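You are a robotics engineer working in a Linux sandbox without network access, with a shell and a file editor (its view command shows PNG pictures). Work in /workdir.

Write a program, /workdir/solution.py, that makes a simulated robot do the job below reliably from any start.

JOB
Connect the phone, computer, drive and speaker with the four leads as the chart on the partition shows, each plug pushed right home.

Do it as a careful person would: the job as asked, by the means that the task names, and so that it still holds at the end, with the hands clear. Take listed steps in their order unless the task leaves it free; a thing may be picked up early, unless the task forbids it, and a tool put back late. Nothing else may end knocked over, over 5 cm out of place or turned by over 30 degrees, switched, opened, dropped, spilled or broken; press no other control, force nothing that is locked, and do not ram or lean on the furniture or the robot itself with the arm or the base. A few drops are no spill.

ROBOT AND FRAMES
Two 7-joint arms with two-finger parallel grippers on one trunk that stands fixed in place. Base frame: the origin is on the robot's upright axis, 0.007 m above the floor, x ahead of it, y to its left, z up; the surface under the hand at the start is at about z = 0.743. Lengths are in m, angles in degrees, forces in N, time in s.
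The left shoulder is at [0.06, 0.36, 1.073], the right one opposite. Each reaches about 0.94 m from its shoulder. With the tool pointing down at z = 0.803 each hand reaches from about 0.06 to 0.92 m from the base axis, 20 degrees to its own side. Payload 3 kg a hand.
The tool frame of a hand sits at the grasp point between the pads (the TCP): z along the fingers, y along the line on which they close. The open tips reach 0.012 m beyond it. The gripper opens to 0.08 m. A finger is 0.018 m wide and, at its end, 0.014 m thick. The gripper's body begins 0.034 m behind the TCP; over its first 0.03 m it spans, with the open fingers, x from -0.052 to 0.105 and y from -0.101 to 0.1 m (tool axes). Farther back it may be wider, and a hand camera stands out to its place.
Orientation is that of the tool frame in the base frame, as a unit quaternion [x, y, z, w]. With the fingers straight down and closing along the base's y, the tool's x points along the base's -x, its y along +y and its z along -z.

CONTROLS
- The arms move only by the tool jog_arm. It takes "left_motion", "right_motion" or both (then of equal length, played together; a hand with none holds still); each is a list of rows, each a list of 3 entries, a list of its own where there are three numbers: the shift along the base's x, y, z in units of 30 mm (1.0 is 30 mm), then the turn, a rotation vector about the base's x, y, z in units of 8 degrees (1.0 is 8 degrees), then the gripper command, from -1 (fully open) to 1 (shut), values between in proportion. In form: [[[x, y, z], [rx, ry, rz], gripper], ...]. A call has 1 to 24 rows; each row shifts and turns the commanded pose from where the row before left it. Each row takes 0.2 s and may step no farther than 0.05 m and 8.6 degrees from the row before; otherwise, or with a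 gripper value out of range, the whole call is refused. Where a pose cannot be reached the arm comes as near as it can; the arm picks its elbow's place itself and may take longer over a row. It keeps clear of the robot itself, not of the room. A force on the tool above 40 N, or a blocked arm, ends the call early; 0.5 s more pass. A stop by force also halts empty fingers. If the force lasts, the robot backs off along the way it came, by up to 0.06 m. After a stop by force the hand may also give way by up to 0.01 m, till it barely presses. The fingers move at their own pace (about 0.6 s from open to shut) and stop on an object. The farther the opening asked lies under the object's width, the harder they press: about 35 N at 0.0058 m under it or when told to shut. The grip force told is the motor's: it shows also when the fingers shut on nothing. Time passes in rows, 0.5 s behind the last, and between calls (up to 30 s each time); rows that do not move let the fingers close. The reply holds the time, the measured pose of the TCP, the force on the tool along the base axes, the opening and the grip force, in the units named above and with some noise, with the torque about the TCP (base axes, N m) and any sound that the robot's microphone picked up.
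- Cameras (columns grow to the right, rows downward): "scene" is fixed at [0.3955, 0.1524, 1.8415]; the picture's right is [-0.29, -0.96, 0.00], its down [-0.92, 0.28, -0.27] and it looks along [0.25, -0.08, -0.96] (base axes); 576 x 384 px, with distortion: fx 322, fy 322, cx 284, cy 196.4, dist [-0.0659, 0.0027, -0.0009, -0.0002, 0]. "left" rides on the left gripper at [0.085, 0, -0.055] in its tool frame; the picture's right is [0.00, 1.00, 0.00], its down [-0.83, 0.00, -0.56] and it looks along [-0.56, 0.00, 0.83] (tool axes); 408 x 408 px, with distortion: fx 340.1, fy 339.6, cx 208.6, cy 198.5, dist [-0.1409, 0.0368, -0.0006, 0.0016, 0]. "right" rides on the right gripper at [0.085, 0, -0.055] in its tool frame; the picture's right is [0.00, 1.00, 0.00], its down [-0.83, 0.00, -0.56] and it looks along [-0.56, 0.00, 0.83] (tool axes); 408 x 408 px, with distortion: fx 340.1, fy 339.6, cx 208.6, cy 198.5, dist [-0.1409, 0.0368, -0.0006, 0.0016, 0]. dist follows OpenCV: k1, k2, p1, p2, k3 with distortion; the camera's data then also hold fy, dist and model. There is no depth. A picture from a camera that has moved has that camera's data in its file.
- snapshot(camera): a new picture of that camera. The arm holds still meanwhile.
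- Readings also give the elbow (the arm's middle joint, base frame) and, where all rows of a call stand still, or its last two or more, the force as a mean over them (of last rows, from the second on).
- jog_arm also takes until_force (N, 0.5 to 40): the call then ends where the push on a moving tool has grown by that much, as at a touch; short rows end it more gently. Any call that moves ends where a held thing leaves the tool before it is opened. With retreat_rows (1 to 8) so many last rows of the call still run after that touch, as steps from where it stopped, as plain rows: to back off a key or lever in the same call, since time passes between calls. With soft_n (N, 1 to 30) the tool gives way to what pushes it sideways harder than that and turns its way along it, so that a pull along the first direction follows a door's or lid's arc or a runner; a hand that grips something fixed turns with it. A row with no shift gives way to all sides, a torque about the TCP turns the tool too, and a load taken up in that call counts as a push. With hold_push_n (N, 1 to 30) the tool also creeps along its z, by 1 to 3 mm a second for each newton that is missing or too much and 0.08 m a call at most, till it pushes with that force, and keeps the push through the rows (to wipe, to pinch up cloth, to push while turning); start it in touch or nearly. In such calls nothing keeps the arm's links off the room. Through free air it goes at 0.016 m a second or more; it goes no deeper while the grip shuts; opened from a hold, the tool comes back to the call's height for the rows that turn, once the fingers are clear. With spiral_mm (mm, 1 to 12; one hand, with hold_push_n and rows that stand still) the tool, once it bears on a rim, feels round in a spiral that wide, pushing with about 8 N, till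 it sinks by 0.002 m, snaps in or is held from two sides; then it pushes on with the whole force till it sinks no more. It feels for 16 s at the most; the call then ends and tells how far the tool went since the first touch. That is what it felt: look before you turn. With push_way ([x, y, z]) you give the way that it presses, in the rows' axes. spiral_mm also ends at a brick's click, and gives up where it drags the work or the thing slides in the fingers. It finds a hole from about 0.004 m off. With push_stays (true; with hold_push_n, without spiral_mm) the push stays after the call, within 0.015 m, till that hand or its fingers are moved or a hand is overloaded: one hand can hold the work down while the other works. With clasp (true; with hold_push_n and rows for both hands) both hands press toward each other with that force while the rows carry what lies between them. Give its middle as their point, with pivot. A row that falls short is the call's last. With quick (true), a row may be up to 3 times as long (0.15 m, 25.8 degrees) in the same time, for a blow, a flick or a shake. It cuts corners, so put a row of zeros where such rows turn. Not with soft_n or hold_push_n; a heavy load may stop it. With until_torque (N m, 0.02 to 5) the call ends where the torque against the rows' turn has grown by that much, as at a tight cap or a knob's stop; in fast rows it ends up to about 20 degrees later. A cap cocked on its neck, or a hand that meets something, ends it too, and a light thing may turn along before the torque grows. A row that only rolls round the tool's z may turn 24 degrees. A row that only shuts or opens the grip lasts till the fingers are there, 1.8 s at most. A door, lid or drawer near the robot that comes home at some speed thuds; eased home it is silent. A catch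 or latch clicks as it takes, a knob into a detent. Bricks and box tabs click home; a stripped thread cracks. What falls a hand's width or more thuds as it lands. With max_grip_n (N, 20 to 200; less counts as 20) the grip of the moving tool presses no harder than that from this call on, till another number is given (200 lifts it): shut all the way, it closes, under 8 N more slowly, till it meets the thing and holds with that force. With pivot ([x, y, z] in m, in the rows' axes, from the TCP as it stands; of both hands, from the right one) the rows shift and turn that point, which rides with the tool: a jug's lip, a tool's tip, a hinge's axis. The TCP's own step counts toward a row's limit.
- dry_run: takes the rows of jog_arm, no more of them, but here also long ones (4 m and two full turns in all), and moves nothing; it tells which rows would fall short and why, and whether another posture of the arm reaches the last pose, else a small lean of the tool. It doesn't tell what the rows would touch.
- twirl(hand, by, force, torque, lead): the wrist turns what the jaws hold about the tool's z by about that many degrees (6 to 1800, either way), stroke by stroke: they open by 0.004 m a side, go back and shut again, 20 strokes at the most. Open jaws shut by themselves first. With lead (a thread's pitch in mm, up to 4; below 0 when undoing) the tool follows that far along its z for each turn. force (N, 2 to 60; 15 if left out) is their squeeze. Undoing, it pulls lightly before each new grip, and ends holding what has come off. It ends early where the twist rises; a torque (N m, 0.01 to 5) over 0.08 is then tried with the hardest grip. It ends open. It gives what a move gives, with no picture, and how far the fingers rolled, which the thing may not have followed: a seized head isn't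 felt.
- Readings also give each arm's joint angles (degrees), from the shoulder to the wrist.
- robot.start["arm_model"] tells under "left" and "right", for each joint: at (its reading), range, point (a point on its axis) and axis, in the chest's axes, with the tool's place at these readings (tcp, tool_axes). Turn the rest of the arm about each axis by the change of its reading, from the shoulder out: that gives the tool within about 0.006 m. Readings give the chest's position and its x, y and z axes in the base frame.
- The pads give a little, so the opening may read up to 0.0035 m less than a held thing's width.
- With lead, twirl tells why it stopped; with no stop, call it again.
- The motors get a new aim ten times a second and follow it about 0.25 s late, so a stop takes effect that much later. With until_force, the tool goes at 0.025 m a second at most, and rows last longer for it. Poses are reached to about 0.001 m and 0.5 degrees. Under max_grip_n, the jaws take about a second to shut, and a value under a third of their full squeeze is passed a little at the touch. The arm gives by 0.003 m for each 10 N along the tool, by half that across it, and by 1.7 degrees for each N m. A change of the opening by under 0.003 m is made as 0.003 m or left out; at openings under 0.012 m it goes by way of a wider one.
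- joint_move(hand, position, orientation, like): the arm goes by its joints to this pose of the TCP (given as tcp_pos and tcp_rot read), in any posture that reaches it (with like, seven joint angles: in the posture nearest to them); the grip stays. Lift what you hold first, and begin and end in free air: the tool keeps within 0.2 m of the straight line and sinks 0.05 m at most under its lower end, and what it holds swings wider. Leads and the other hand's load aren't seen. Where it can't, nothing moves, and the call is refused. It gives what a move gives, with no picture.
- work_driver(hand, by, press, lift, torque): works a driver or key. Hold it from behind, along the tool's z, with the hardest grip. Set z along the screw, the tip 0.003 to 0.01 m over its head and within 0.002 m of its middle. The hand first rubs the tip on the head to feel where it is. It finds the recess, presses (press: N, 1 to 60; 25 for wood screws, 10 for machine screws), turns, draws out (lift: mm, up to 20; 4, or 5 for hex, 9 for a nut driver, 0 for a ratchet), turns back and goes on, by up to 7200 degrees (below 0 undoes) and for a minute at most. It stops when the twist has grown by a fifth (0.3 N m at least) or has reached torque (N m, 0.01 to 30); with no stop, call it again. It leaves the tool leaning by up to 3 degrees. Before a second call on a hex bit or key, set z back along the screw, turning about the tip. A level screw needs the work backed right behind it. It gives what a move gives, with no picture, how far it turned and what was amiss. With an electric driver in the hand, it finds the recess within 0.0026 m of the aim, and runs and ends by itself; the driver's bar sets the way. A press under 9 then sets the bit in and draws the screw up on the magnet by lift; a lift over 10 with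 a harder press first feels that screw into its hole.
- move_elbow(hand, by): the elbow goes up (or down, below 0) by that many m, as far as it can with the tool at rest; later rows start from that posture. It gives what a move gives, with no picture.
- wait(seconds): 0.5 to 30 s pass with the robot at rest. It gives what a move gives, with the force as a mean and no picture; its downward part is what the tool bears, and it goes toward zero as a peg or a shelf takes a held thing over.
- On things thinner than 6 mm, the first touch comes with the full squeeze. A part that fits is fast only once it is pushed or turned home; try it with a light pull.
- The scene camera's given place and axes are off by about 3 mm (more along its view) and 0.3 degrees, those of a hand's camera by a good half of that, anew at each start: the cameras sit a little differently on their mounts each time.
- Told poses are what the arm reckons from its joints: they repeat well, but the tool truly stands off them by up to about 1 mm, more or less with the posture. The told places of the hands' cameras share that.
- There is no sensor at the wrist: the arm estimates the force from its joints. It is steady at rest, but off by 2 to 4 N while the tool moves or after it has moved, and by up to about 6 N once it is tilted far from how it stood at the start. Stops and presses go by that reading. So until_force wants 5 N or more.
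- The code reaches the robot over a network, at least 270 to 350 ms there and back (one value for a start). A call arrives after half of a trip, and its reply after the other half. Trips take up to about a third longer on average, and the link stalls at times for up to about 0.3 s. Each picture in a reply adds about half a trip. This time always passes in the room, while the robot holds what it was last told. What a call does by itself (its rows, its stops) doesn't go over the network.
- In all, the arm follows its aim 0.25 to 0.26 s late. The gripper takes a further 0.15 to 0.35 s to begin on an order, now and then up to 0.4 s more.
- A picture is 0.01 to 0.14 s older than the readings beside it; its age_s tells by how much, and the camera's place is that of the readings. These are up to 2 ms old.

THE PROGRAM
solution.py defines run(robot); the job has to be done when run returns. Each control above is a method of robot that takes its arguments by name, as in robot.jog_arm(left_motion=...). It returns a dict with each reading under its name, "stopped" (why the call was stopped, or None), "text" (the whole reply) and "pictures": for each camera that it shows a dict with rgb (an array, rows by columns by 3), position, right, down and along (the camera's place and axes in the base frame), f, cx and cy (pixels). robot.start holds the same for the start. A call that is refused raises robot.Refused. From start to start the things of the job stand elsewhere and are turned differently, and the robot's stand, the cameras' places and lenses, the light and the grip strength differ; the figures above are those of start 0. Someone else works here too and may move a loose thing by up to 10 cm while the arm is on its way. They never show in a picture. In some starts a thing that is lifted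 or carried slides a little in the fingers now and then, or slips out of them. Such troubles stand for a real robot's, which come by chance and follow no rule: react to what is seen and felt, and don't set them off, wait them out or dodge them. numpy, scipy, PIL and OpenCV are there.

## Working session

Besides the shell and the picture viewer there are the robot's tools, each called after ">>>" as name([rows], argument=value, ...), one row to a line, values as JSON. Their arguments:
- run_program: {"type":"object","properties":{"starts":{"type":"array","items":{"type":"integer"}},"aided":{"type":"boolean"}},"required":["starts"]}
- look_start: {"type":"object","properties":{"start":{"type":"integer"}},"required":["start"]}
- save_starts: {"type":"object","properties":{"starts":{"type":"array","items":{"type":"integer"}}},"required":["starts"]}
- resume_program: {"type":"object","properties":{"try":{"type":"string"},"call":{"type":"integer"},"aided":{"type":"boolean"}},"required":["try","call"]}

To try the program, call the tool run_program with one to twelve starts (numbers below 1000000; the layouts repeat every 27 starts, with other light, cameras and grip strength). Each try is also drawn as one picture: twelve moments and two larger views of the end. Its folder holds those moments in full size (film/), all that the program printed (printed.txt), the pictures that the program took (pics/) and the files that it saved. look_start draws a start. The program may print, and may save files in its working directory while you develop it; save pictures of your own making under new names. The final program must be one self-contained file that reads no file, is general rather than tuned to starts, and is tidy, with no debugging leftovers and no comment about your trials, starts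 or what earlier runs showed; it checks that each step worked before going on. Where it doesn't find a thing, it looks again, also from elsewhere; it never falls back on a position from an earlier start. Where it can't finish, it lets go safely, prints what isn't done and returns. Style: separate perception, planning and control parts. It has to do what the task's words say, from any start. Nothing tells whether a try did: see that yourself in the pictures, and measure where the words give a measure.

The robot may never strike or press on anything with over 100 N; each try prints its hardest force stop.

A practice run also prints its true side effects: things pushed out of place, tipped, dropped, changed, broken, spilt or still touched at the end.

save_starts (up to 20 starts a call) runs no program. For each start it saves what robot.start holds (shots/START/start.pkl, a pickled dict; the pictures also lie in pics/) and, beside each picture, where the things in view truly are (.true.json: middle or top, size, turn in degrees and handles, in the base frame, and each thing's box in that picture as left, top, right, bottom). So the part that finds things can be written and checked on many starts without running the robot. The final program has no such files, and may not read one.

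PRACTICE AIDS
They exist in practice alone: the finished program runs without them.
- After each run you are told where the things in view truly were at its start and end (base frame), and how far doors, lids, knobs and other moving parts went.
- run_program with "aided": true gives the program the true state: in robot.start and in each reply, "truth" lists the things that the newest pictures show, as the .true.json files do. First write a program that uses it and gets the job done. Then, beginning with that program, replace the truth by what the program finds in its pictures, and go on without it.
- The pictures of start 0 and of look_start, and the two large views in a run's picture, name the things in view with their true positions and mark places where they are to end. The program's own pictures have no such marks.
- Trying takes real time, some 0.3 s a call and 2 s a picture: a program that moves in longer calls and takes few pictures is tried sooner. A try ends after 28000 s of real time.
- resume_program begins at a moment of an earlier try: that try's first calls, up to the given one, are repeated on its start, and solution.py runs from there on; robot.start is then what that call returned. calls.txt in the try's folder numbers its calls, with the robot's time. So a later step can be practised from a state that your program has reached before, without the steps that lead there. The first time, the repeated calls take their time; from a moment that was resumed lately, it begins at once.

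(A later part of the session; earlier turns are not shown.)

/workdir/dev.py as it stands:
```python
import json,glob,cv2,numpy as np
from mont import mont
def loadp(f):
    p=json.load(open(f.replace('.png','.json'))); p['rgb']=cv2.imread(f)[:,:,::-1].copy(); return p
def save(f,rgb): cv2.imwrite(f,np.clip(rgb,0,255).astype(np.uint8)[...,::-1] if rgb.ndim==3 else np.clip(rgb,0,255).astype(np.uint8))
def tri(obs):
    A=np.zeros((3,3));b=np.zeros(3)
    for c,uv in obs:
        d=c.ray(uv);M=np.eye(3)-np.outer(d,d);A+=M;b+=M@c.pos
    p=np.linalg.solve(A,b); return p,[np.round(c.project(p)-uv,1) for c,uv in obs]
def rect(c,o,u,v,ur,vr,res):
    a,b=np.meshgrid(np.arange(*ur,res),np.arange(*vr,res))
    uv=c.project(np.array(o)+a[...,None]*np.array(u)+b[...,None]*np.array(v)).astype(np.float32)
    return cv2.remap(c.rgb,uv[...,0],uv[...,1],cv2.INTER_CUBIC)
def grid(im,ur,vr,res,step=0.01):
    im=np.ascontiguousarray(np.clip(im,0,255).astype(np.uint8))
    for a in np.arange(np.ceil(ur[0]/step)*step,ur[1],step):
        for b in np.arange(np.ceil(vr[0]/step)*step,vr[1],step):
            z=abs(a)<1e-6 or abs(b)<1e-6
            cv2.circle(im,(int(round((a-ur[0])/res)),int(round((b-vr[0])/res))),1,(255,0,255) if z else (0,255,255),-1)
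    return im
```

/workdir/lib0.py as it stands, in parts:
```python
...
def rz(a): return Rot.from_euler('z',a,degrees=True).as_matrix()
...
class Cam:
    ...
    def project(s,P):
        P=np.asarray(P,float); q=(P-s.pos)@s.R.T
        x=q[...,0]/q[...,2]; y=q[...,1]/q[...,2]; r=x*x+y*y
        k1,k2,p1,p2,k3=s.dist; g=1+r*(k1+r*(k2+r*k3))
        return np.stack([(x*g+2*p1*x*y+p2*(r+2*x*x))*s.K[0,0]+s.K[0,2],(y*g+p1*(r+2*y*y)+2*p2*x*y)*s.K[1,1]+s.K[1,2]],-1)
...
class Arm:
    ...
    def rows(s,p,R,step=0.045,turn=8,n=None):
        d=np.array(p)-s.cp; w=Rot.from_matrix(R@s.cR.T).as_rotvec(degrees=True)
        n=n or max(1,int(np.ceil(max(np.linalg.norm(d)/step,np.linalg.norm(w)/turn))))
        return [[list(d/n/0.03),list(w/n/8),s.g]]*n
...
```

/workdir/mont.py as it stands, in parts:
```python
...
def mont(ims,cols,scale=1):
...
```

View /workdir/tmp/a.png

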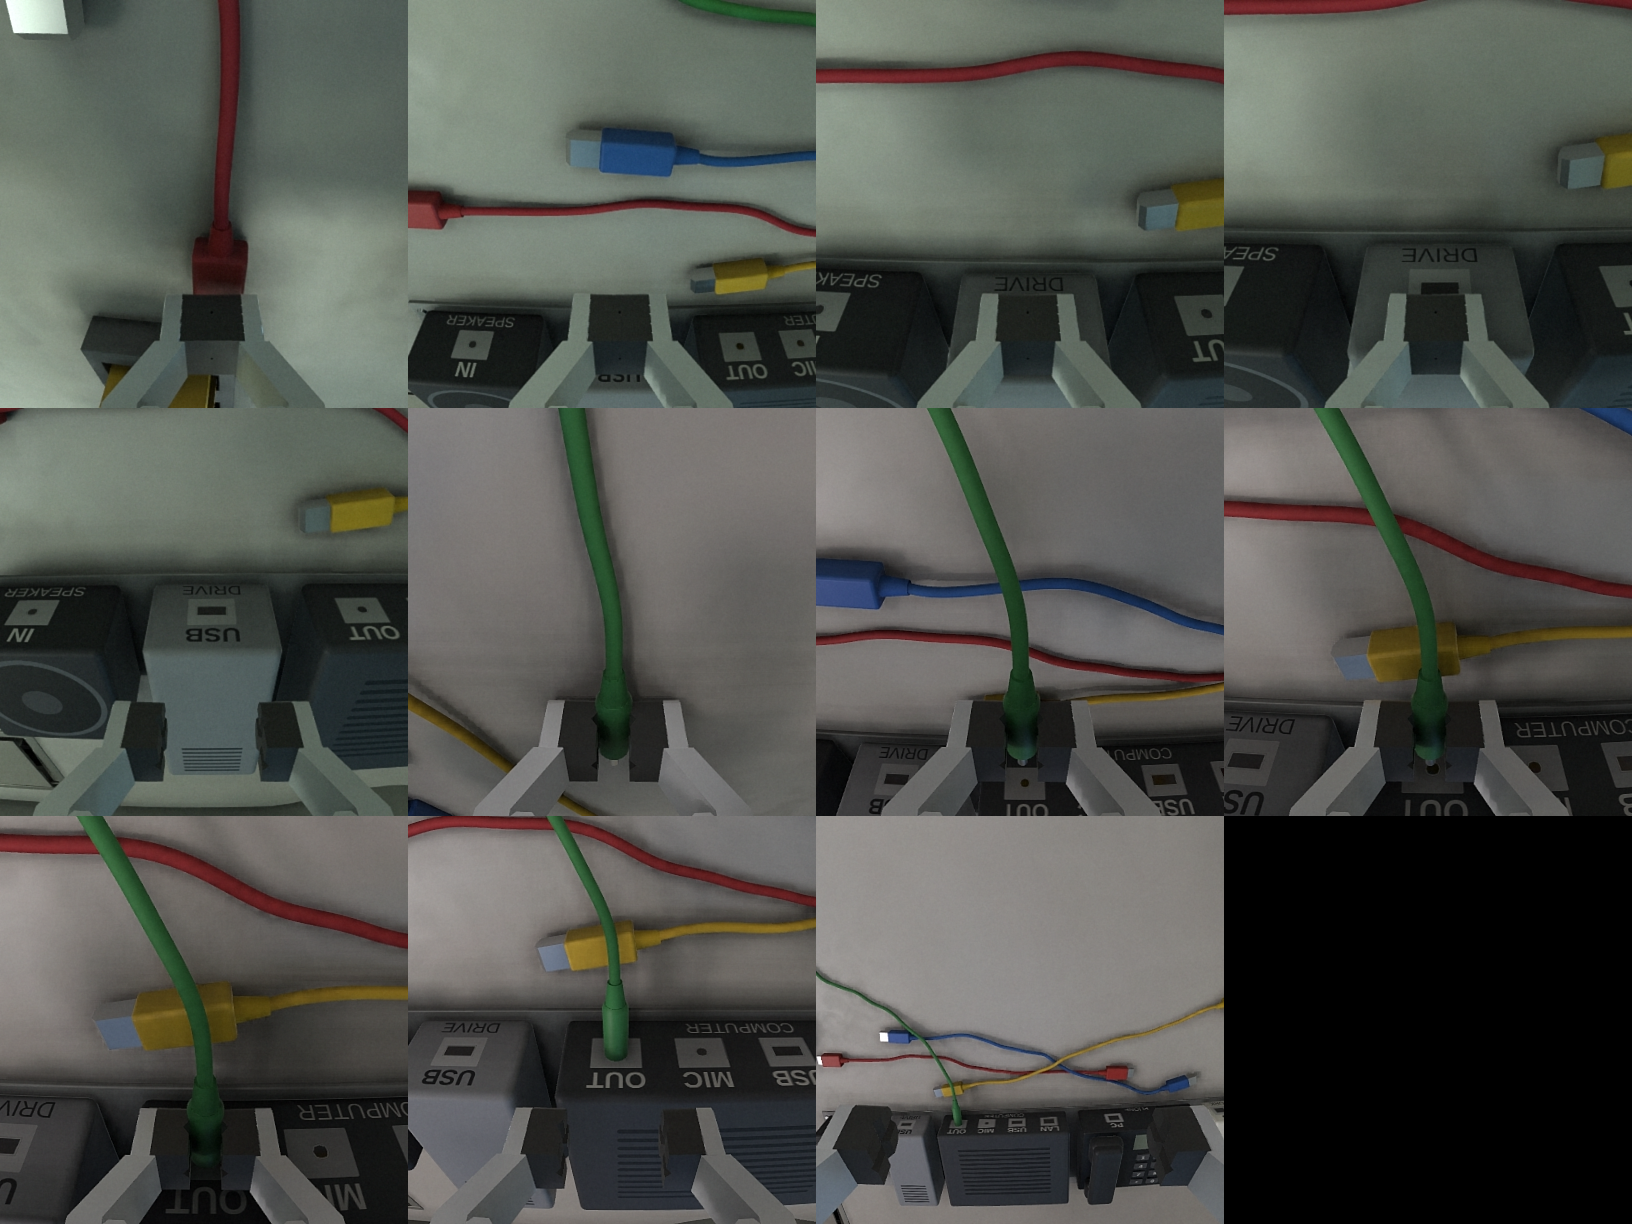

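```bash
cd /workdir; python3 - <<'E'
from row0 import *
np.set_printoptions(suppress=True,precision=2,linewidth=200)
S={}
for s in range(27):
    d=pickle.load(open(f'shots/{s}/start.pkl','rb'))
    for k in ['left','right']:
        c=Cam(d['pictures'][k]); im=cv2.GaussianBlur(c.rgb.astype(np.float32),(0,0),1)
        g=im.mean(2); m=g>np.median(g); w=np.median(im[m]/g[m][:,None],0)*np.median(g[m])
        for t in json.load(open(f'shots/{s}/pics/000_{k}.true.json'))['things']:
            if 'plug' in t['name']:
                u,v=c.project(t['centre']).round().astype(int)
                if 5<u<400 and 5<v<280: S.setdefault(t['name'],[]).append(im[v,u]/w)
        S.setdefault('w',[]).append(w/100)
for k,v in S.items():
    v=np.array(v); a=v[:,0]-(v[:,1]+v[:,2])/2;b=(v[:,1]-v[:,2])*.866
    print(k,len(v),np.median(v,0),'hue',np.percentile(np.degrees(np.arctan2(b,a)),[0,5,50,95,100]),'chroma',np.percentile(np.hypot(a,b),[0,5,50,100]),'sat',np.percentile(np.hypot(a,b)/v.max(1),[0,5,50,100]))
# elbow at the wall contact
d=pickle.load(open('shots/0/start.pkl','rb'));m=d['arm_model']['left']
def fk(J):
    T=np.eye(3);t=np.zeros(3);out=[]
    for i in range(7):
        p=np.array(m['point'][i]);out.append(T@p+t+[0,0,1.073]);R=Rot.from_rotvec(np.array(m['axis'][i])*(J[i]-m['at'][i]),degrees=True).as_matrix()
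        t=t+T@(p-R@p);T=T@R
    return np.array(out)
print(((fk([-34.6, 42.9, 51.0, 118.3, -50.8, 44.2, -207.6])-[.688,.012,.743])@rz(2.77))*1000)
# wall: sweep planes v=const in two pictures
A=Cam(loadp('runs/008_start0/pics/026_left.png'));B=Cam(loadp('runs/008_start0/pics/003_left.png'));C=Cam(loadp('runs/008_start0/pics/021_left.png'));D=Cam(loadp('runs/005_start0/pics/007_left.png'))
O=np.array([.688,.012,.743]);R=rz(2.77)
ims=[grid(rect(c,O+.36*R[:,0],-R[:,1],[0,0,-1],(-.65,-.35),(-.15,.1),.001)*1.6,(-.65,-.35),(-.15,.1),.001,.05) for c in [A,C,D,Cam(d['pictures']['left'])]]
ims+=[grid(rect(c,O,-R[:,1],-R[:,0],(-.65,.6),(-.4,.5),.003)*1.6,(-.65,.6),(-.4,.5),.003,.1) for c in [Cam(d['pictures']['scene']),B]]
save('tmp/a.png',mont(ims,3))
E
```

```text
yellow plug 38 [1.13 0.95 0.3 ] hue [44.16 45.17 48.05 51.02 52.32] chroma [0.49 0.64 0.74 1.03] sat [0.54 0.57 0.67 0.81]
green plug 48 [0.34 0.7  0.43] hue [124.14 127.58 133.42 140.05 141.16] chroma [0.17 0.21 0.3  0.39] sat [0.23 0.38 0.45 0.53]
blue plug 57 [0.27 0.51 0.91] hue [-144.88 -142.89 -139.9  -135.81 -134.63] chroma [0.31 0.42 0.56 0.75] sat [0.48 0.52 0.61 0.68]
red plug 53 [0.91 0.32 0.33] hue [-8.26 -5.75 -1.43  5.31  8.43] chroma [0.44 0.48 0.59 0.75] sat [0.59 0.6  0.64 0.71]
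w 54 [1.27 1.23 1.22] hue [-170.31 -150.87   41.04  127.61  175.51] chroma [0.01 0.02 0.1  0.32] sat [0.01 0.02 0.07 0.2 ]
[[-610.45  377.94  330.  ]
 [-610.45  377.94  330.  ]
 [-427.72  491.37  561.44]
 [-361.56  457.05  526.13]
 [-122.44  260.33  284.4 ]
 [-122.44  260.33  284.4 ]
 [ -68.02  192.75  176.4 ]]
```

View /workdir/tmp/a.png

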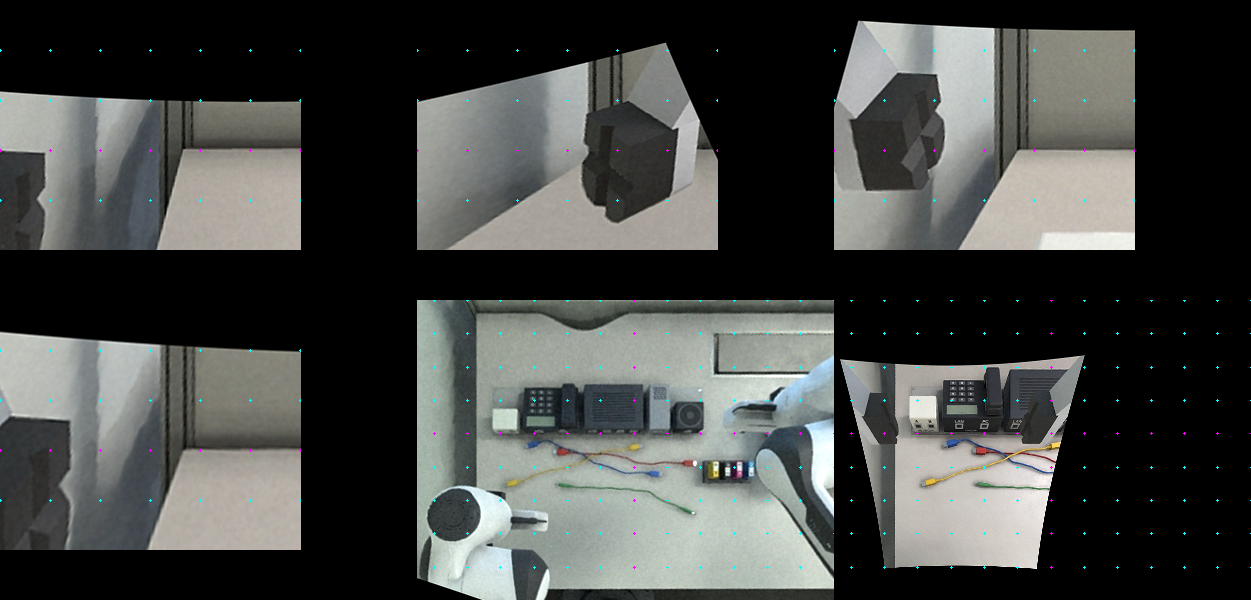

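```bash
cd /workdir; mkdir -p src; cat > src/a_parts.py <<'E'
"""Connect the desk's devices with the four leads, as the chart on the partition shows.

Lengths are in m and angles in degrees.  Once the row of sockets is found, everything is in the
desk frame: its origin is on the desk under the computer's OUT socket, x points into the sockets,
y along the row to the left and z up.
"""
from dataclasses import dataclass, field, replace
from itertools import product

import cv2
import numpy as np
from scipy import ndimage
from scipy.optimize import least_squares, minimize
from scipy.signal import find_peaks
from scipy.sparse import coo_matrix
from scipy.sparse.csgraph import dijkstra
from scipy.spatial import cKDTree
from scipy.spatial.transform import Rotation

# ======================================================================================
# The parts and their geometry
# ======================================================================================


@dataclass(frozen=True)
class Kind:
    """A type of connector."""
    width: float        # of the plug's body
    height: float
    nose: float         # length of the part that goes into the socket
    boot: float         # radius of the strain relief where it leaves the body
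    cable: float        # diameter
    hole: tuple         # half the width and half the height of the socket's opening
    round: bool = False


LAN = Kind(0.014, 0.012, 0.013, 0.0037, 0.0045, (0.0065, 0.0047))
USB = Kind(0.017, 0.010, 0.009, 0.0035, 0.0042, (0.0065, 0.0029))
JACK = Kind(0.010, 0.010, 0.014, 0.0045, 0.0040, (0.0023, 0.0023), round=True)
BODY = 0.028            # length of a plug's body; a plug's place is the middle of its body
BOOT = 0.010
LEAD_LENGTH = 0.390     # from plug to plug


@dataclass(frozen=True)
class Socket:
    name: str
    kind: Kind
    y: float


SOCKETS = [             # from left to right, on the desk as on the chart
    Socket("network A", LAN, 0.390), Socket("network B", LAN, 0.354),
    Socket("phone LAN", LAN, 0.276), Socket("phone PC", LAN, 0.206),
    Socket("computer LAN", LAN, 0.120), Socket("computer USB", USB, 0.078),
    Socket("computer MIC", JACK, 0.038), Socket("computer OUT", JACK, 0.0),
    Socket("drive USB", USB, -0.072), Socket("speaker IN", JACK, -0.158)]
SOCKET_HEIGHT = 0.027
BEZEL = (0.011, 0.009)  # half the width and half the height of the light frame round a socket

DEVICES = np.array([    # boxes that stand on the desk: x from, x to, y from, y to, top
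    [0.000, 0.060, 0.336, 0.408, 0.053],        # network outlet
    [0.000, 0.125, 0.162, 0.320, 0.058],        # phone
    [0.004, 0.140, 0.170, 0.222, 0.083],        # its handset
    [0.000, 0.130, -0.196, 0.143, 0.052],       # computer, drive and speaker
    [-0.008, 0.135, -0.210, 0.420, 0.004]])     # the plate that they are fixed to

HUES = {"red": 0, "yellow": 48, "green": 133, "blue": -140}

_TILT = np.arctan2(0.085, 0.125)
CAMERA_PLACE = np.array([0.085, 0.0, -0.055])   # a hand camera and its axes in the tool frame
CAMERA_AXES = np.array([[0, 1, 0], [-np.cos(_TILT), 0, -np.sin(_TILT)], [-np.sin(_TILT), 0, np.cos(_TILT)]])
FULL_OPENING = 0.08
TIP = 0.012             # reach of the fingers beyond the TCP
FINGER_HALF_WIDTH = 0.009
FINGER_THICKNESS = 0.014
POINTING_DOWN = np.diag([-1.0, 1.0, -1.0])


def turn(axis, angle):
    return Rotation.from_euler(axis, angle, degrees=True).as_matrix()


def tool_axes(angles):
    """Axes of a tool that points down, from its yaw, its sideways roll and its backward lean."""
    return turn("ZXY", np.asarray(angles, float) * [1, 1, -1]) @ POINTING_DOWN


def tool_angles(axes):
    return Rotation.from_matrix(axes @ POINTING_DOWN).as_euler("ZXY", degrees=True) * [1, 1, -1]


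def wrap(angle):
    return (angle + 180) % 360 - 180


def direction(heading):
    return np.stack([np.cos(np.radians(heading)), np.sin(np.radians(heading))], -1)


def heading_of(vector):
    return np.degrees(np.arctan2(vector[..., 1], vector[..., 0]))


def norm(vectors):
    return np.linalg.norm(vectors, axis=-1)


def resample(line, count):
    """So many evenly spaced points along a polyline."""
    along = np.r_[0, np.cumsum(norm(np.diff(line, axis=0)))]
    return np.stack([np.interp(np.linspace(0, along[-1], count), along, c) for c in line.T], -1)


def box_corners(box):
    return np.array(list(product(box[0:2], box[2:4], (0, box[4]))))


@dataclass(frozen=True)
class Frame:
    """An upright frame, given in the base frame."""
    origin: tuple = (0.0, 0.0, 0.0)
    yaw: float = 0.0

    @property
    def axes(self):
        return turn("z", self.yaw)

    def from_base(self, points):
        return (np.asarray(points) - self.origin) @ self.axes

    def to_base(self, points):
        return np.asarray(points) @ self.axes.T + self.origin

E
cat > src/b_camera.py <<'E'

# ======================================================================================
# Perception
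# ======================================================================================


class View:
    """A picture of a hand camera, with the camera's place in a given frame."""

    def __init__(self, picture, frame=Frame(), mount=(0, 0, 0), opening=FULL_OPENING):
        self.picture, self.mount, self.opening = picture, mount, opening
        self.rgb = np.asarray(picture["rgb"], np.float32)
        self.grey = self.rgb.mean(2)
        left, _, right = np.linalg.svd([picture["right"], picture["down"], picture["along"]])
        self.axes = left @ right @ frame.axes
        self.tool_axes = self.axes.T @ CAMERA_AXES
        self.tcp = frame.from_base(picture["position"]) - self.tool_axes @ CAMERA_PLACE
        self.place = self.from_tool(CAMERA_PLACE + mount)
        self._shares = None

    def in_frame(self, frame):
        return View(self.picture, frame, self.mount, self.opening)

    def from_tool(self, points):
        return self.tcp + np.asarray(points) @ self.tool_axes.T

    def project(self, points):
        """Pixels of points; what is out of view lands outside the picture."""
        p = self.picture
        k1, k2, p1, p2, k3 = p.get("dist", [0] * 5)
        local = (np.asarray(points) - self.place) @ self.axes.T
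        depth = np.maximum(local[..., 2], 0.01)
        x, y = local[..., 0] / depth, local[..., 1] / depth
        r2 = np.minimum(x * x + y * y, 1.2)
        gain = 1 + r2 * (k1 + r2 * (k2 + r2 * k3)) + 2 * p1 * y + 2 * p2 * x
        return np.stack([(x * gain + p2 * r2) * p["f"] + p["cx"],
                         (y * gain + p1 * r2) * p.get("fy", p["f"]) + p["cy"]], -1)

    def rays(self, pixels):
        p = self.picture
        matrix = np.array([[p["f"], 0, p["cx"]], [0, p.get("fy", p["f"]), p["cy"]], [0, 0, 1.0]])
        flat = cv2.undistortPoints(np.asarray(pixels, float).reshape(-1, 1, 2), matrix,
                                   np.asarray(p.get("dist", [0] * 5), float))[:, 0]
        rays = np.c_[flat, np.ones(len(flat))] @ self.axes
        return rays / norm(rays)[:, None]

    def at_height(self, pixels, z):
        rays = self.rays(pixels)
        return self.place + rays * ((z - self.place[2]) / np.minimum(rays[:, 2], -0.05))[:, None]

    def sample(self, image, points):
        """The image's values at a grid of points, 0 where they are out of view."""
        pixels = self.project(points).astype(np.float32)
        return cv2.remap(np.asarray(image, np.float32), pixels[..., 0], pixels[..., 1], cv2.INTER_LINEAR)

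    def covered_by(self, solids):
        """The pixels that convex solids, each given by its corners, cover."""
        mask = np.zeros(self.grey.shape, np.uint8)
        for corners in solids:
            cv2.fillConvexPoly(mask, cv2.convexHull(np.round(self.project(corners)).astype(np.int32)), 1)
        return mask > 0

    def fingers(self):
        half = self.opening / 2 + 0.0012
        solids = []
        for side in (-1, 1):
            pad = product((-0.0095, 0.0095), side * (half + np.array([0, 0.014])), (-0.008, 0.0095))
            shank = [(x, side * (half + y), z) for x in (-0.011, 0.011)
                     for y, z in ((0.005, -0.006), (0.015, -0.004), (0.012, -0.035), (0.030, -0.035))]
            solids += [self.from_tool(list(pad)), self.from_tool(shank)]
        return self.covered_by(solids)

    def colours(self):
        """Hue, chroma and saturation of each pixel, with the desk taken for white."""
        rgb = cv2.GaussianBlur(self.rgb, (0, 0), 0.7)
        grey = rgb.mean(2)
        light = grey > np.median(grey)
        rgb = rgb / (np.median(rgb[light] / grey[light][:, None], 0) * np.median(grey[light]))
        a, b = rgb[..., 0] - (rgb[..., 1] + rgb[..., 2]) / 2, (rgb[..., 1] - rgb[..., 2]) * 0.866
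        chroma = np.hypot(a, b)
        return np.degrees(np.arctan2(b, a)), chroma, chroma / np.maximum(rgb.max(2), 0.08)

    @property
    def shares(self):
        """For each lead's colour, how much of each pixel it fills."""
        if self._shares is None:
            hue, chroma, saturation = self.colours()
            near = np.ones((5, 5), np.uint8)
            self._shares = {}
            for colour, own_hue in HUES.items():
                off = np.abs(wrap(hue - own_hue))
                full = 0.45 if colour == "green" else 0.62
                core = (off < 22) & (saturation > 0.62 * full) & (chroma > 0.05)
                strength = chroma * (off < 32)
                share = np.maximum(strength / (cv2.dilate(strength, near) + 1e-6), (off < 32) * saturation / full)
                self._shares[colour] = np.clip(share, 0, 1) * cv2.dilate(core.astype(np.uint8), near)
        return self._shares


def plane_grid(origin, across, down, columns, rows):
    return (np.asarray(origin, float) + np.multiply.outer(rows, down)[:, None]
            + np.multiply.outer(columns, across)[None])


# ---- the cameras' mounts -------------------------------------------------------------

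def find_mount(picture, opening):
    """How far a hand camera sits off its told place, by the edges of the dark finger pads."""
    view = View(picture)
    image = np.log(cv2.GaussianBlur(view.grey, (0, 0), 1.0) + 60)
    steps = np.linspace(0, 1, 12)[:, None]
    back_edge = [0.0088, 0.0092, -0.004] + steps * [0, 0, 0.010]
    top_edge = [0.0060, 0.0086, -0.007] + steps * [-0.012, 0, 0]
    edges = np.r_[back_edge, top_edge] + [0, opening / 2, 0]
    light, dark = (np.r_[points, points * [1, -1, 1]] for points in (edges + [0, 6e-4, 0], edges - [0, 6e-4, 0]))

    def contrast(offsets):
        values = [ndimage.map_coordinates(image.T, np.moveaxis(view.project(view.from_tool(
            points - offsets[:, None])), -1, 0), order=1, mode="nearest") for points in (light, dark)]
        return (values[0] - values[1]).mean(1)

    grid = np.array(list(product(np.arange(-0.006, 0.0061, 0.0006), repeat=3)))
    start = grid[np.argmax(contrast(grid))]
    return minimize(lambda offset: -contrast(offset[None])[0], start, method="Nelder-Mead",
                    options={"initial_simplex": start + np.r_[np.zeros((1, 3)), 4e-4 * np.eye(3)],
                             "xatol": 2e-5}).x


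# ---- the sockets ---------------------------------------------------------------------

def socket_pattern(kind, across, up, blur):
    """A socket's light bezel as seen from the front, at offsets from its middle."""
    bezel = np.maximum(np.abs(across) - BEZEL[0], np.abs(up) - BEZEL[1])
    if kind.round:
        hole = np.hypot(across, up) - kind.hole[0]
    else:
        hole = np.maximum(np.abs(across) - kind.hole[0], np.abs(up) - kind.hole[1])
    return (0.5 + 0.5 * np.tanh(np.minimum(hole, -bezel) / blur)).astype(np.float32)


def socket_sightings(view, height):
    """(score, kind, ray) of all that looks like a socket facing the robot at about that height."""
    ys = view.place[1] + np.arange(-0.35, 0.35, 0.001)
    zs = height + np.arange(-0.035, 0.035, 0.001)
    across, up = np.meshgrid(np.arange(-14, 15) * 0.001, np.arange(-10, 11) * 0.001)
    found = []
    for x in view.place[0] + np.arange(0.08, 0.55, 0.015):
        grid = plane_grid((x, 0, 0), (0, 1, 0), (0, 0, 1), ys, zs)
        front = view.sample(view.grey, grid)
        for kind in (LAN, USB, JACK):
            score = cv2.matchTemplate(front, socket_pattern(kind, across, up, 0.0011), cv2.TM_CCOEFF_NORMED)
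            for row, column in np.argwhere((score > 0.5) & (score == ndimage.maximum_filter(score, 9))):
                ray = grid[row + 10, column + 14] - view.place
                found.append((score[row, column], kind, ray / norm(ray)))
    kept = []
    for score, kind, ray in sorted(found, key=lambda sighting: -sighting[0]):
        if len(kept) < 40 and all(kind is not other[1] or norm(ray - other[2]) > 0.012 for other in kept):
            kept.append((score, kind, ray))
    return kept


def row_through(places, rays, ys, start):
    """The desk frame whose sockets lie nearest to the rays along which they were seen."""
    sockets = np.c_[np.zeros(len(ys)), ys, np.full(len(ys), SOCKET_HEIGHT)]

    def misses(x):
        return np.cross(Frame(x[:3], x[3]).to_base(sockets) - places, rays).ravel()

    x = least_squares(misses, np.r_[start.origin, start.yaw], loss="soft_l1", f_scale=0.0005,
                      x_scale=[1, 1, 1, 100], gtol=None).x
    return Frame(tuple(x[:3]), x[3])


def find_row(views, desk_height):
    """The desk frame from views in the base frame, or None if too few sockets agree on it."""
    sightings = [(view.place, *s) for view in views for s in socket_sightings(view, desk_height + SOCKET_HEIGHT)]
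    pairs = [(place, score, ray, socket.y) for place, score, kind, ray in sightings
             for socket in SOCKETS if socket.kind is kind]
    if not pairs:
        return None
    places, scores, rays, ys = map(np.array, zip(*pairs))
    best = (0, None, None)
    for z, yaw in product(desk_height + np.arange(-0.02, 0.021, 0.004), range(-20, 21)):
        points = places + rays * ((z + SOCKET_HEIGHT - places[:, 2]) / rays[:, 2])[:, None]
        origins = points[:, :2] - np.outer(ys, direction(yaw + 90))
        apart = norm(origins[:, None] - origins[None])
        votes = np.exp(-0.5 * (apart / 0.003) ** 2) @ (scores - 0.45)
        winner = np.argmax(votes)
        if votes[winner] > best[0]:
            best = (votes[winner], Frame((*origins[winner], z), yaw), apart[winner] < 0.007)
    _, frame, agree = best
    if len(set(ys[agree])) < 6:
        return None
    return row_through(places[agree], rays[agree], ys[agree], frame)


def locate_socket(view, socket, reach, hidden):
    """A socket's place on the row's front, within reach of where it is expected, and how well it matches."""
    step, slack = 0.0003, int(reach / 0.0003)
    light_case = socket.name.startswith("network")
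    half = np.round((np.array(BEZEL) + (-0.0008 if light_case else 0.0012)) / step).astype(int)
    expected = np.array([0, socket.y, SOCKET_HEIGHT])
    grid = plane_grid(expected, (0, step, 0), (0, 0, step), *(np.arange(-n - slack, n + slack + 1) for n in half))
    seen = (view.sample(~hidden, grid) > 0.99).astype(np.float32)
    front = view.sample(view.grey / 100, grid) * seen
    pattern = socket_pattern(socket.kind, *np.meshgrid(*(np.arange(-n, n + 1) * step for n in half)), 0.0006)

    def total(image, weights):
        return cv2.matchTemplate(image, weights, cv2.TM_CCORR)

    ones = np.ones_like(pattern)
    count = np.maximum(total(seen, ones), 1)
    sum_front, sum_pattern = total(front, ones), total(seen, pattern)
    spread = ((total(front ** 2, ones) - sum_front ** 2 / count)
              * (total(seen, pattern ** 2) - sum_pattern ** 2 / count))
    score = (total(front, pattern) - sum_front * sum_pattern / count) / np.sqrt(np.maximum(spread, 1.0))
    score[count < 0.2 * pattern.size] = 0
    row, column = np.unravel_index(np.argmax(score), score.shape)
    if min(row, column) == 0 or max(row, column) == 2 * slack:
        return expected, 0.0

    def summit(before, peak, after):
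        return 0.5 * (before - after) / (before - 2 * peak + after - 1e-9)

    offset = [0, column - slack + summit(*score[row, column - 1:column + 2]),
              row - slack + summit(*score[row - 1:row + 2, column])]
    return expected + step * np.array(offset), float(score[row, column])


def refine_row(views, frame):
    """The desk frame, made exact with close views of the sockets."""
    for reach in (0.007, 0.003):
        places, rays, ys = [], [], []
        for view in (view.in_frame(frame) for view in views):
            hidden = view.fingers()
            for socket in SOCKETS:
                outline = plane_grid((0, socket.y, SOCKET_HEIGHT), (0, BEZEL[0], 0), (0, 0, BEZEL[1]), (-1, 1), (-1, 1))
                if view.sample(~hidden, outline).min() < 1:
                    continue
                point, score = locate_socket(view, socket, reach, hidden)
                if score > 0.6:
                    places.append(frame.to_base(view.place))
                    rays.append(frame.axes @ (point - view.place) / norm(point - view.place))
                    ys.append(socket.y)
        if len(set(ys)) < 6:
            return None
        frame = row_through(np.array(places), np.array(rays), np.array(ys), frame)
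    return frame


# ---- the chart -----------------------------------------------------------------------

def read_chart(view):
    """For each lead's colour, the two sockets that the chart joins with it; None if it can't be read."""
    grid = plane_grid((0.36, 0, 0), (0, -1, 0), (0, 0, -1), np.arange(-0.45, 0.45, 0.001), np.arange(-0.27, -0.02, 0.001))
    hue, chroma, saturation = view.colours()
    clear = ~view.fingers()
    strokes, tops = {}, []
    for colour, own_hue in HUES.items():
        ink = (np.abs(wrap(hue - own_hue)) < 25) & (saturation > 0.2) & (chroma > 0.1) & clear
        ink = ndimage.binary_closing(view.sample(ink, grid) > 0.4, np.ones((9, 1)))
        labels, _ = ndimage.label(ndimage.binary_opening(ndimage.binary_dilation(ink, np.ones((1, 3))), np.ones((22, 1))))
        upright = [(rows, columns) for rows, columns in ndimage.find_objects(labels) if columns.stop - columns.start < 16]
        upright.sort(key=lambda stroke: stroke[0].start - stroke[0].stop)
        if len(upright) < 2:
            return None
        strokes[colour] = sorted((columns.start + columns.stop - 1) / 2 for _, columns in upright[:2])
        tops += [rows.start for rows, _ in upright[:2]]
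    top, ends = int(np.median(tops)), np.concatenate(list(strokes.values()))
    band = view.sample(view.grey, grid)[max(top - 5, 0):top + 4]
    profile = ndimage.uniform_filter(band, (4, 6)).min(0)
    darkness = 1 - profile / np.maximum(ndimage.grey_closing(profile, 21), 1)
    marks, _ = find_peaks(darkness, distance=14)
    marks = marks[(marks > ends.min() - 33) & (marks < ends.max() + 20)]
    marks = np.sort(marks[np.argsort(-darkness[marks])[:len(SOCKETS)]])
    if len(marks) < len(SOCKETS):
        return None
    wiring = {}
    for colour, columns in strokes.items():
        misses = np.abs(marks[None] - np.array(columns)[:, None])
        wiring[colour] = [SOCKETS[index] for index in misses.argmin(1)]
        if misses.min(1).max() > 5 or wiring[colour][0].kind is not wiring[colour][1].kind:
            return None
    return wiring if len({socket for pair in wiring.values() for socket in pair}) == 2 * len(wiring) else None

E
cat > build.sh <<'E'
#!/bin/bash
cd /workdir; cat src/*.py > sol.py
E
chmod +x build.sh; ./build.sh; cat > t_mount.py <<'E'
from sol import *
import pickle,glob,time
np.set_printoptions(suppress=True,precision=2,linewidth=200)
M={'left':[],'right':[]};t=time.time()
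for f in sorted(glob.glob('shots/*/start.pkl')):
    d=pickle.load(open(f,'rb'))
    for k in M: M[k].append(find_mount(d['pictures'][k],d[k+'_grip_width'])*1000)
for k in M:
    m=np.array(M[k]); c=m@CAMERA_AXES.T; print(k,len(m),m.mean(0),m.std(0),abs(m).max(0),'cam axes',c.mean(0),c.std(0),abs(c).max(0))
print(time.time()-t)
E
python3 t_mount.py
```

```text
left 31 [ 0.23  0.25 -2.11] [1.25 1.2  2.03] [2.59 3.19 5.75] cam axes [ 0.25  0.99 -1.87] [1.2  1.13 2.1 ] [3.19 3.59 5.55]
right 31 [-0.18 -0.18 -2.15] [1.17 0.76 1.67] [2.29 1.59 6.39] cam axes [-0.18  1.36 -1.68] [0.76 1.04 1.76] [1.59 3.51 6.08]
6.373053550720215
```

```bash
cd /workdir && ls && cat build.sh && cat src/a_parts.py
```

```text
build.sh
dev.py
e1.py
e2.py
e3.py
e4.py
ecommon.py
lab.py
lay.py
lib0.py
mont.py
pics
row0.py
rows.pkl
runs
shots
sol.py
solution.py
src
start0
t_mount.py
tmp
tr.py
#!/bin/bash
cd /workdir; cat src/*.py > sol.py
"""Connect the desk's devices with the four leads, as the chart on the partition shows.

Lengths are in m and angles in degrees.  Once the row of sockets is found, everything is in the
desk frame: its origin is on the desk under the computer's OUT socket, x points into the sockets,
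y along the row to the left and z up.
"""
from dataclasses import dataclass, field, replace
from itertools import product

import cv2
import numpy as np
from scipy import ndimage
from scipy.optimize import least_squares, minimize
from scipy.signal import find_peaks
from scipy.sparse import coo_matrix
from scipy.sparse.csgraph import dijkstra
from scipy.spatial import cKDTree
from scipy.spatial.transform import Rotation

# ======================================================================================
# The parts and their geometry
# ======================================================================================


@dataclass(frozen=True)
class Kind:
    """A type of connector."""
    width: float        # of the plug's body
    height: float
    nose: float         # length of the part that goes into the socket
    boot: float         # radius of the strain relief where it leaves the body
    cable: float        # diameter
    hole: tuple         # half the width and half the height of the socket's opening
    round: bool = False


LAN = Kind(0.014, 0.012, 0.013, 0.0037, 0.0045, (0.0065, 0.0047))
USB = Kind(0.017, 0.010, 0.009, 0.0035, 0.0042, (0.0065, 0.0029))
JACK = Kind(0.010, 0.010, 0.014, 0.0045, 0.0040, (0.0023, 0.0023), round=True)
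BODY = 0.028            # length of a plug's body; a plug's place is the middle of its body
BOOT = 0.010
LEAD_LENGTH = 0.390     # from plug to plug


@dataclass(frozen=True)
class Socket:
    name: str
    kind: Kind
    y: float


SOCKETS = [             # from left to right, on the desk as on the chart
    Socket("network A", LAN, 0.390), Socket("network B", LAN, 0.354),
    Socket("phone LAN", LAN, 0.276), Socket("phone PC", LAN, 0.206),
    Socket("computer LAN", LAN, 0.120), Socket("computer USB", USB, 0.078),
    Socket("computer MIC", JACK, 0.038), Socket("computer OUT", JACK, 0.0),
    Socket("drive USB", USB, -0.072), Socket("speaker IN", JACK, -0.158)]
SOCKET_HEIGHT = 0.027
BEZEL = (0.011, 0.009)  # half the width and half the height of the light frame round a socket

DEVICES = np.array([    # boxes that stand on the desk: x from, x to, y from, y to, top
    [0.000, 0.060, 0.336, 0.408, 0.053],        # network outlet
    [0.000, 0.125, 0.162, 0.320, 0.058],        # phone
    [0.004, 0.140, 0.170, 0.222, 0.083],        # its handset
    [0.000, 0.130, -0.196, 0.143, 0.052],       # computer, drive and speaker
    [-0.008, 0.135, -0.210, 0.420, 0.004]])     # the plate that they are fixed to

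HUES = {"red": 0, "yellow": 48, "green": 133, "blue": -140}

_TILT = np.arctan2(0.085, 0.125)
CAMERA_PLACE = np.array([0.085, 0.0, -0.055])   # a hand camera and its axes in the tool frame
CAMERA_AXES = np.array([[0, 1, 0], [-np.cos(_TILT), 0, -np.sin(_TILT)], [-np.sin(_TILT), 0, np.cos(_TILT)]])
FULL_OPENING = 0.08
TIP = 0.012             # reach of the fingers beyond the TCP
FINGER_HALF_WIDTH = 0.009
FINGER_THICKNESS = 0.014
POINTING_DOWN = np.diag([-1.0, 1.0, -1.0])


def turn(axis, angle):
    return Rotation.from_euler(axis, angle, degrees=True).as_matrix()


def tool_axes(angles):
    """Axes of a tool that points down, from its yaw, its sideways roll and its backward lean."""
    return turn("ZXY", np.asarray(angles, float) * [1, 1, -1]) @ POINTING_DOWN


def tool_angles(axes):
    return Rotation.from_matrix(axes @ POINTING_DOWN).as_euler("ZXY", degrees=True) * [1, 1, -1]


def wrap(angle):
    return (angle + 180) % 360 - 180


def direction(heading):
    return np.stack([np.cos(np.radians(heading)), np.sin(np.radians(heading))], -1)


def heading_of(vector):
    return np.degrees(np.arctan2(vector[..., 1], vector[..., 0]))


def norm(vectors):
    return np.linalg.norm(vectors, axis=-1)


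def resample(line, count):
    """So many evenly spaced points along a polyline."""
    along = np.r_[0, np.cumsum(norm(np.diff(line, axis=0)))]
    return np.stack([np.interp(np.linspace(0, along[-1], count), along, c) for c in line.T], -1)


def box_corners(box):
    return np.array(list(product(box[0:2], box[2:4], (0, box[4]))))


@dataclass(frozen=True)
class Frame:
    """An upright frame, given in the base frame."""
    origin: tuple = (0.0, 0.0, 0.0)
    yaw: float = 0.0

    @property
    def axes(self):
        return turn("z", self.yaw)

    def from_base(self, points):
        return (np.asarray(points) - self.origin) @ self.axes

    def to_base(self, points):
        return np.asarray(points) @ self.axes.T + self.origin
```

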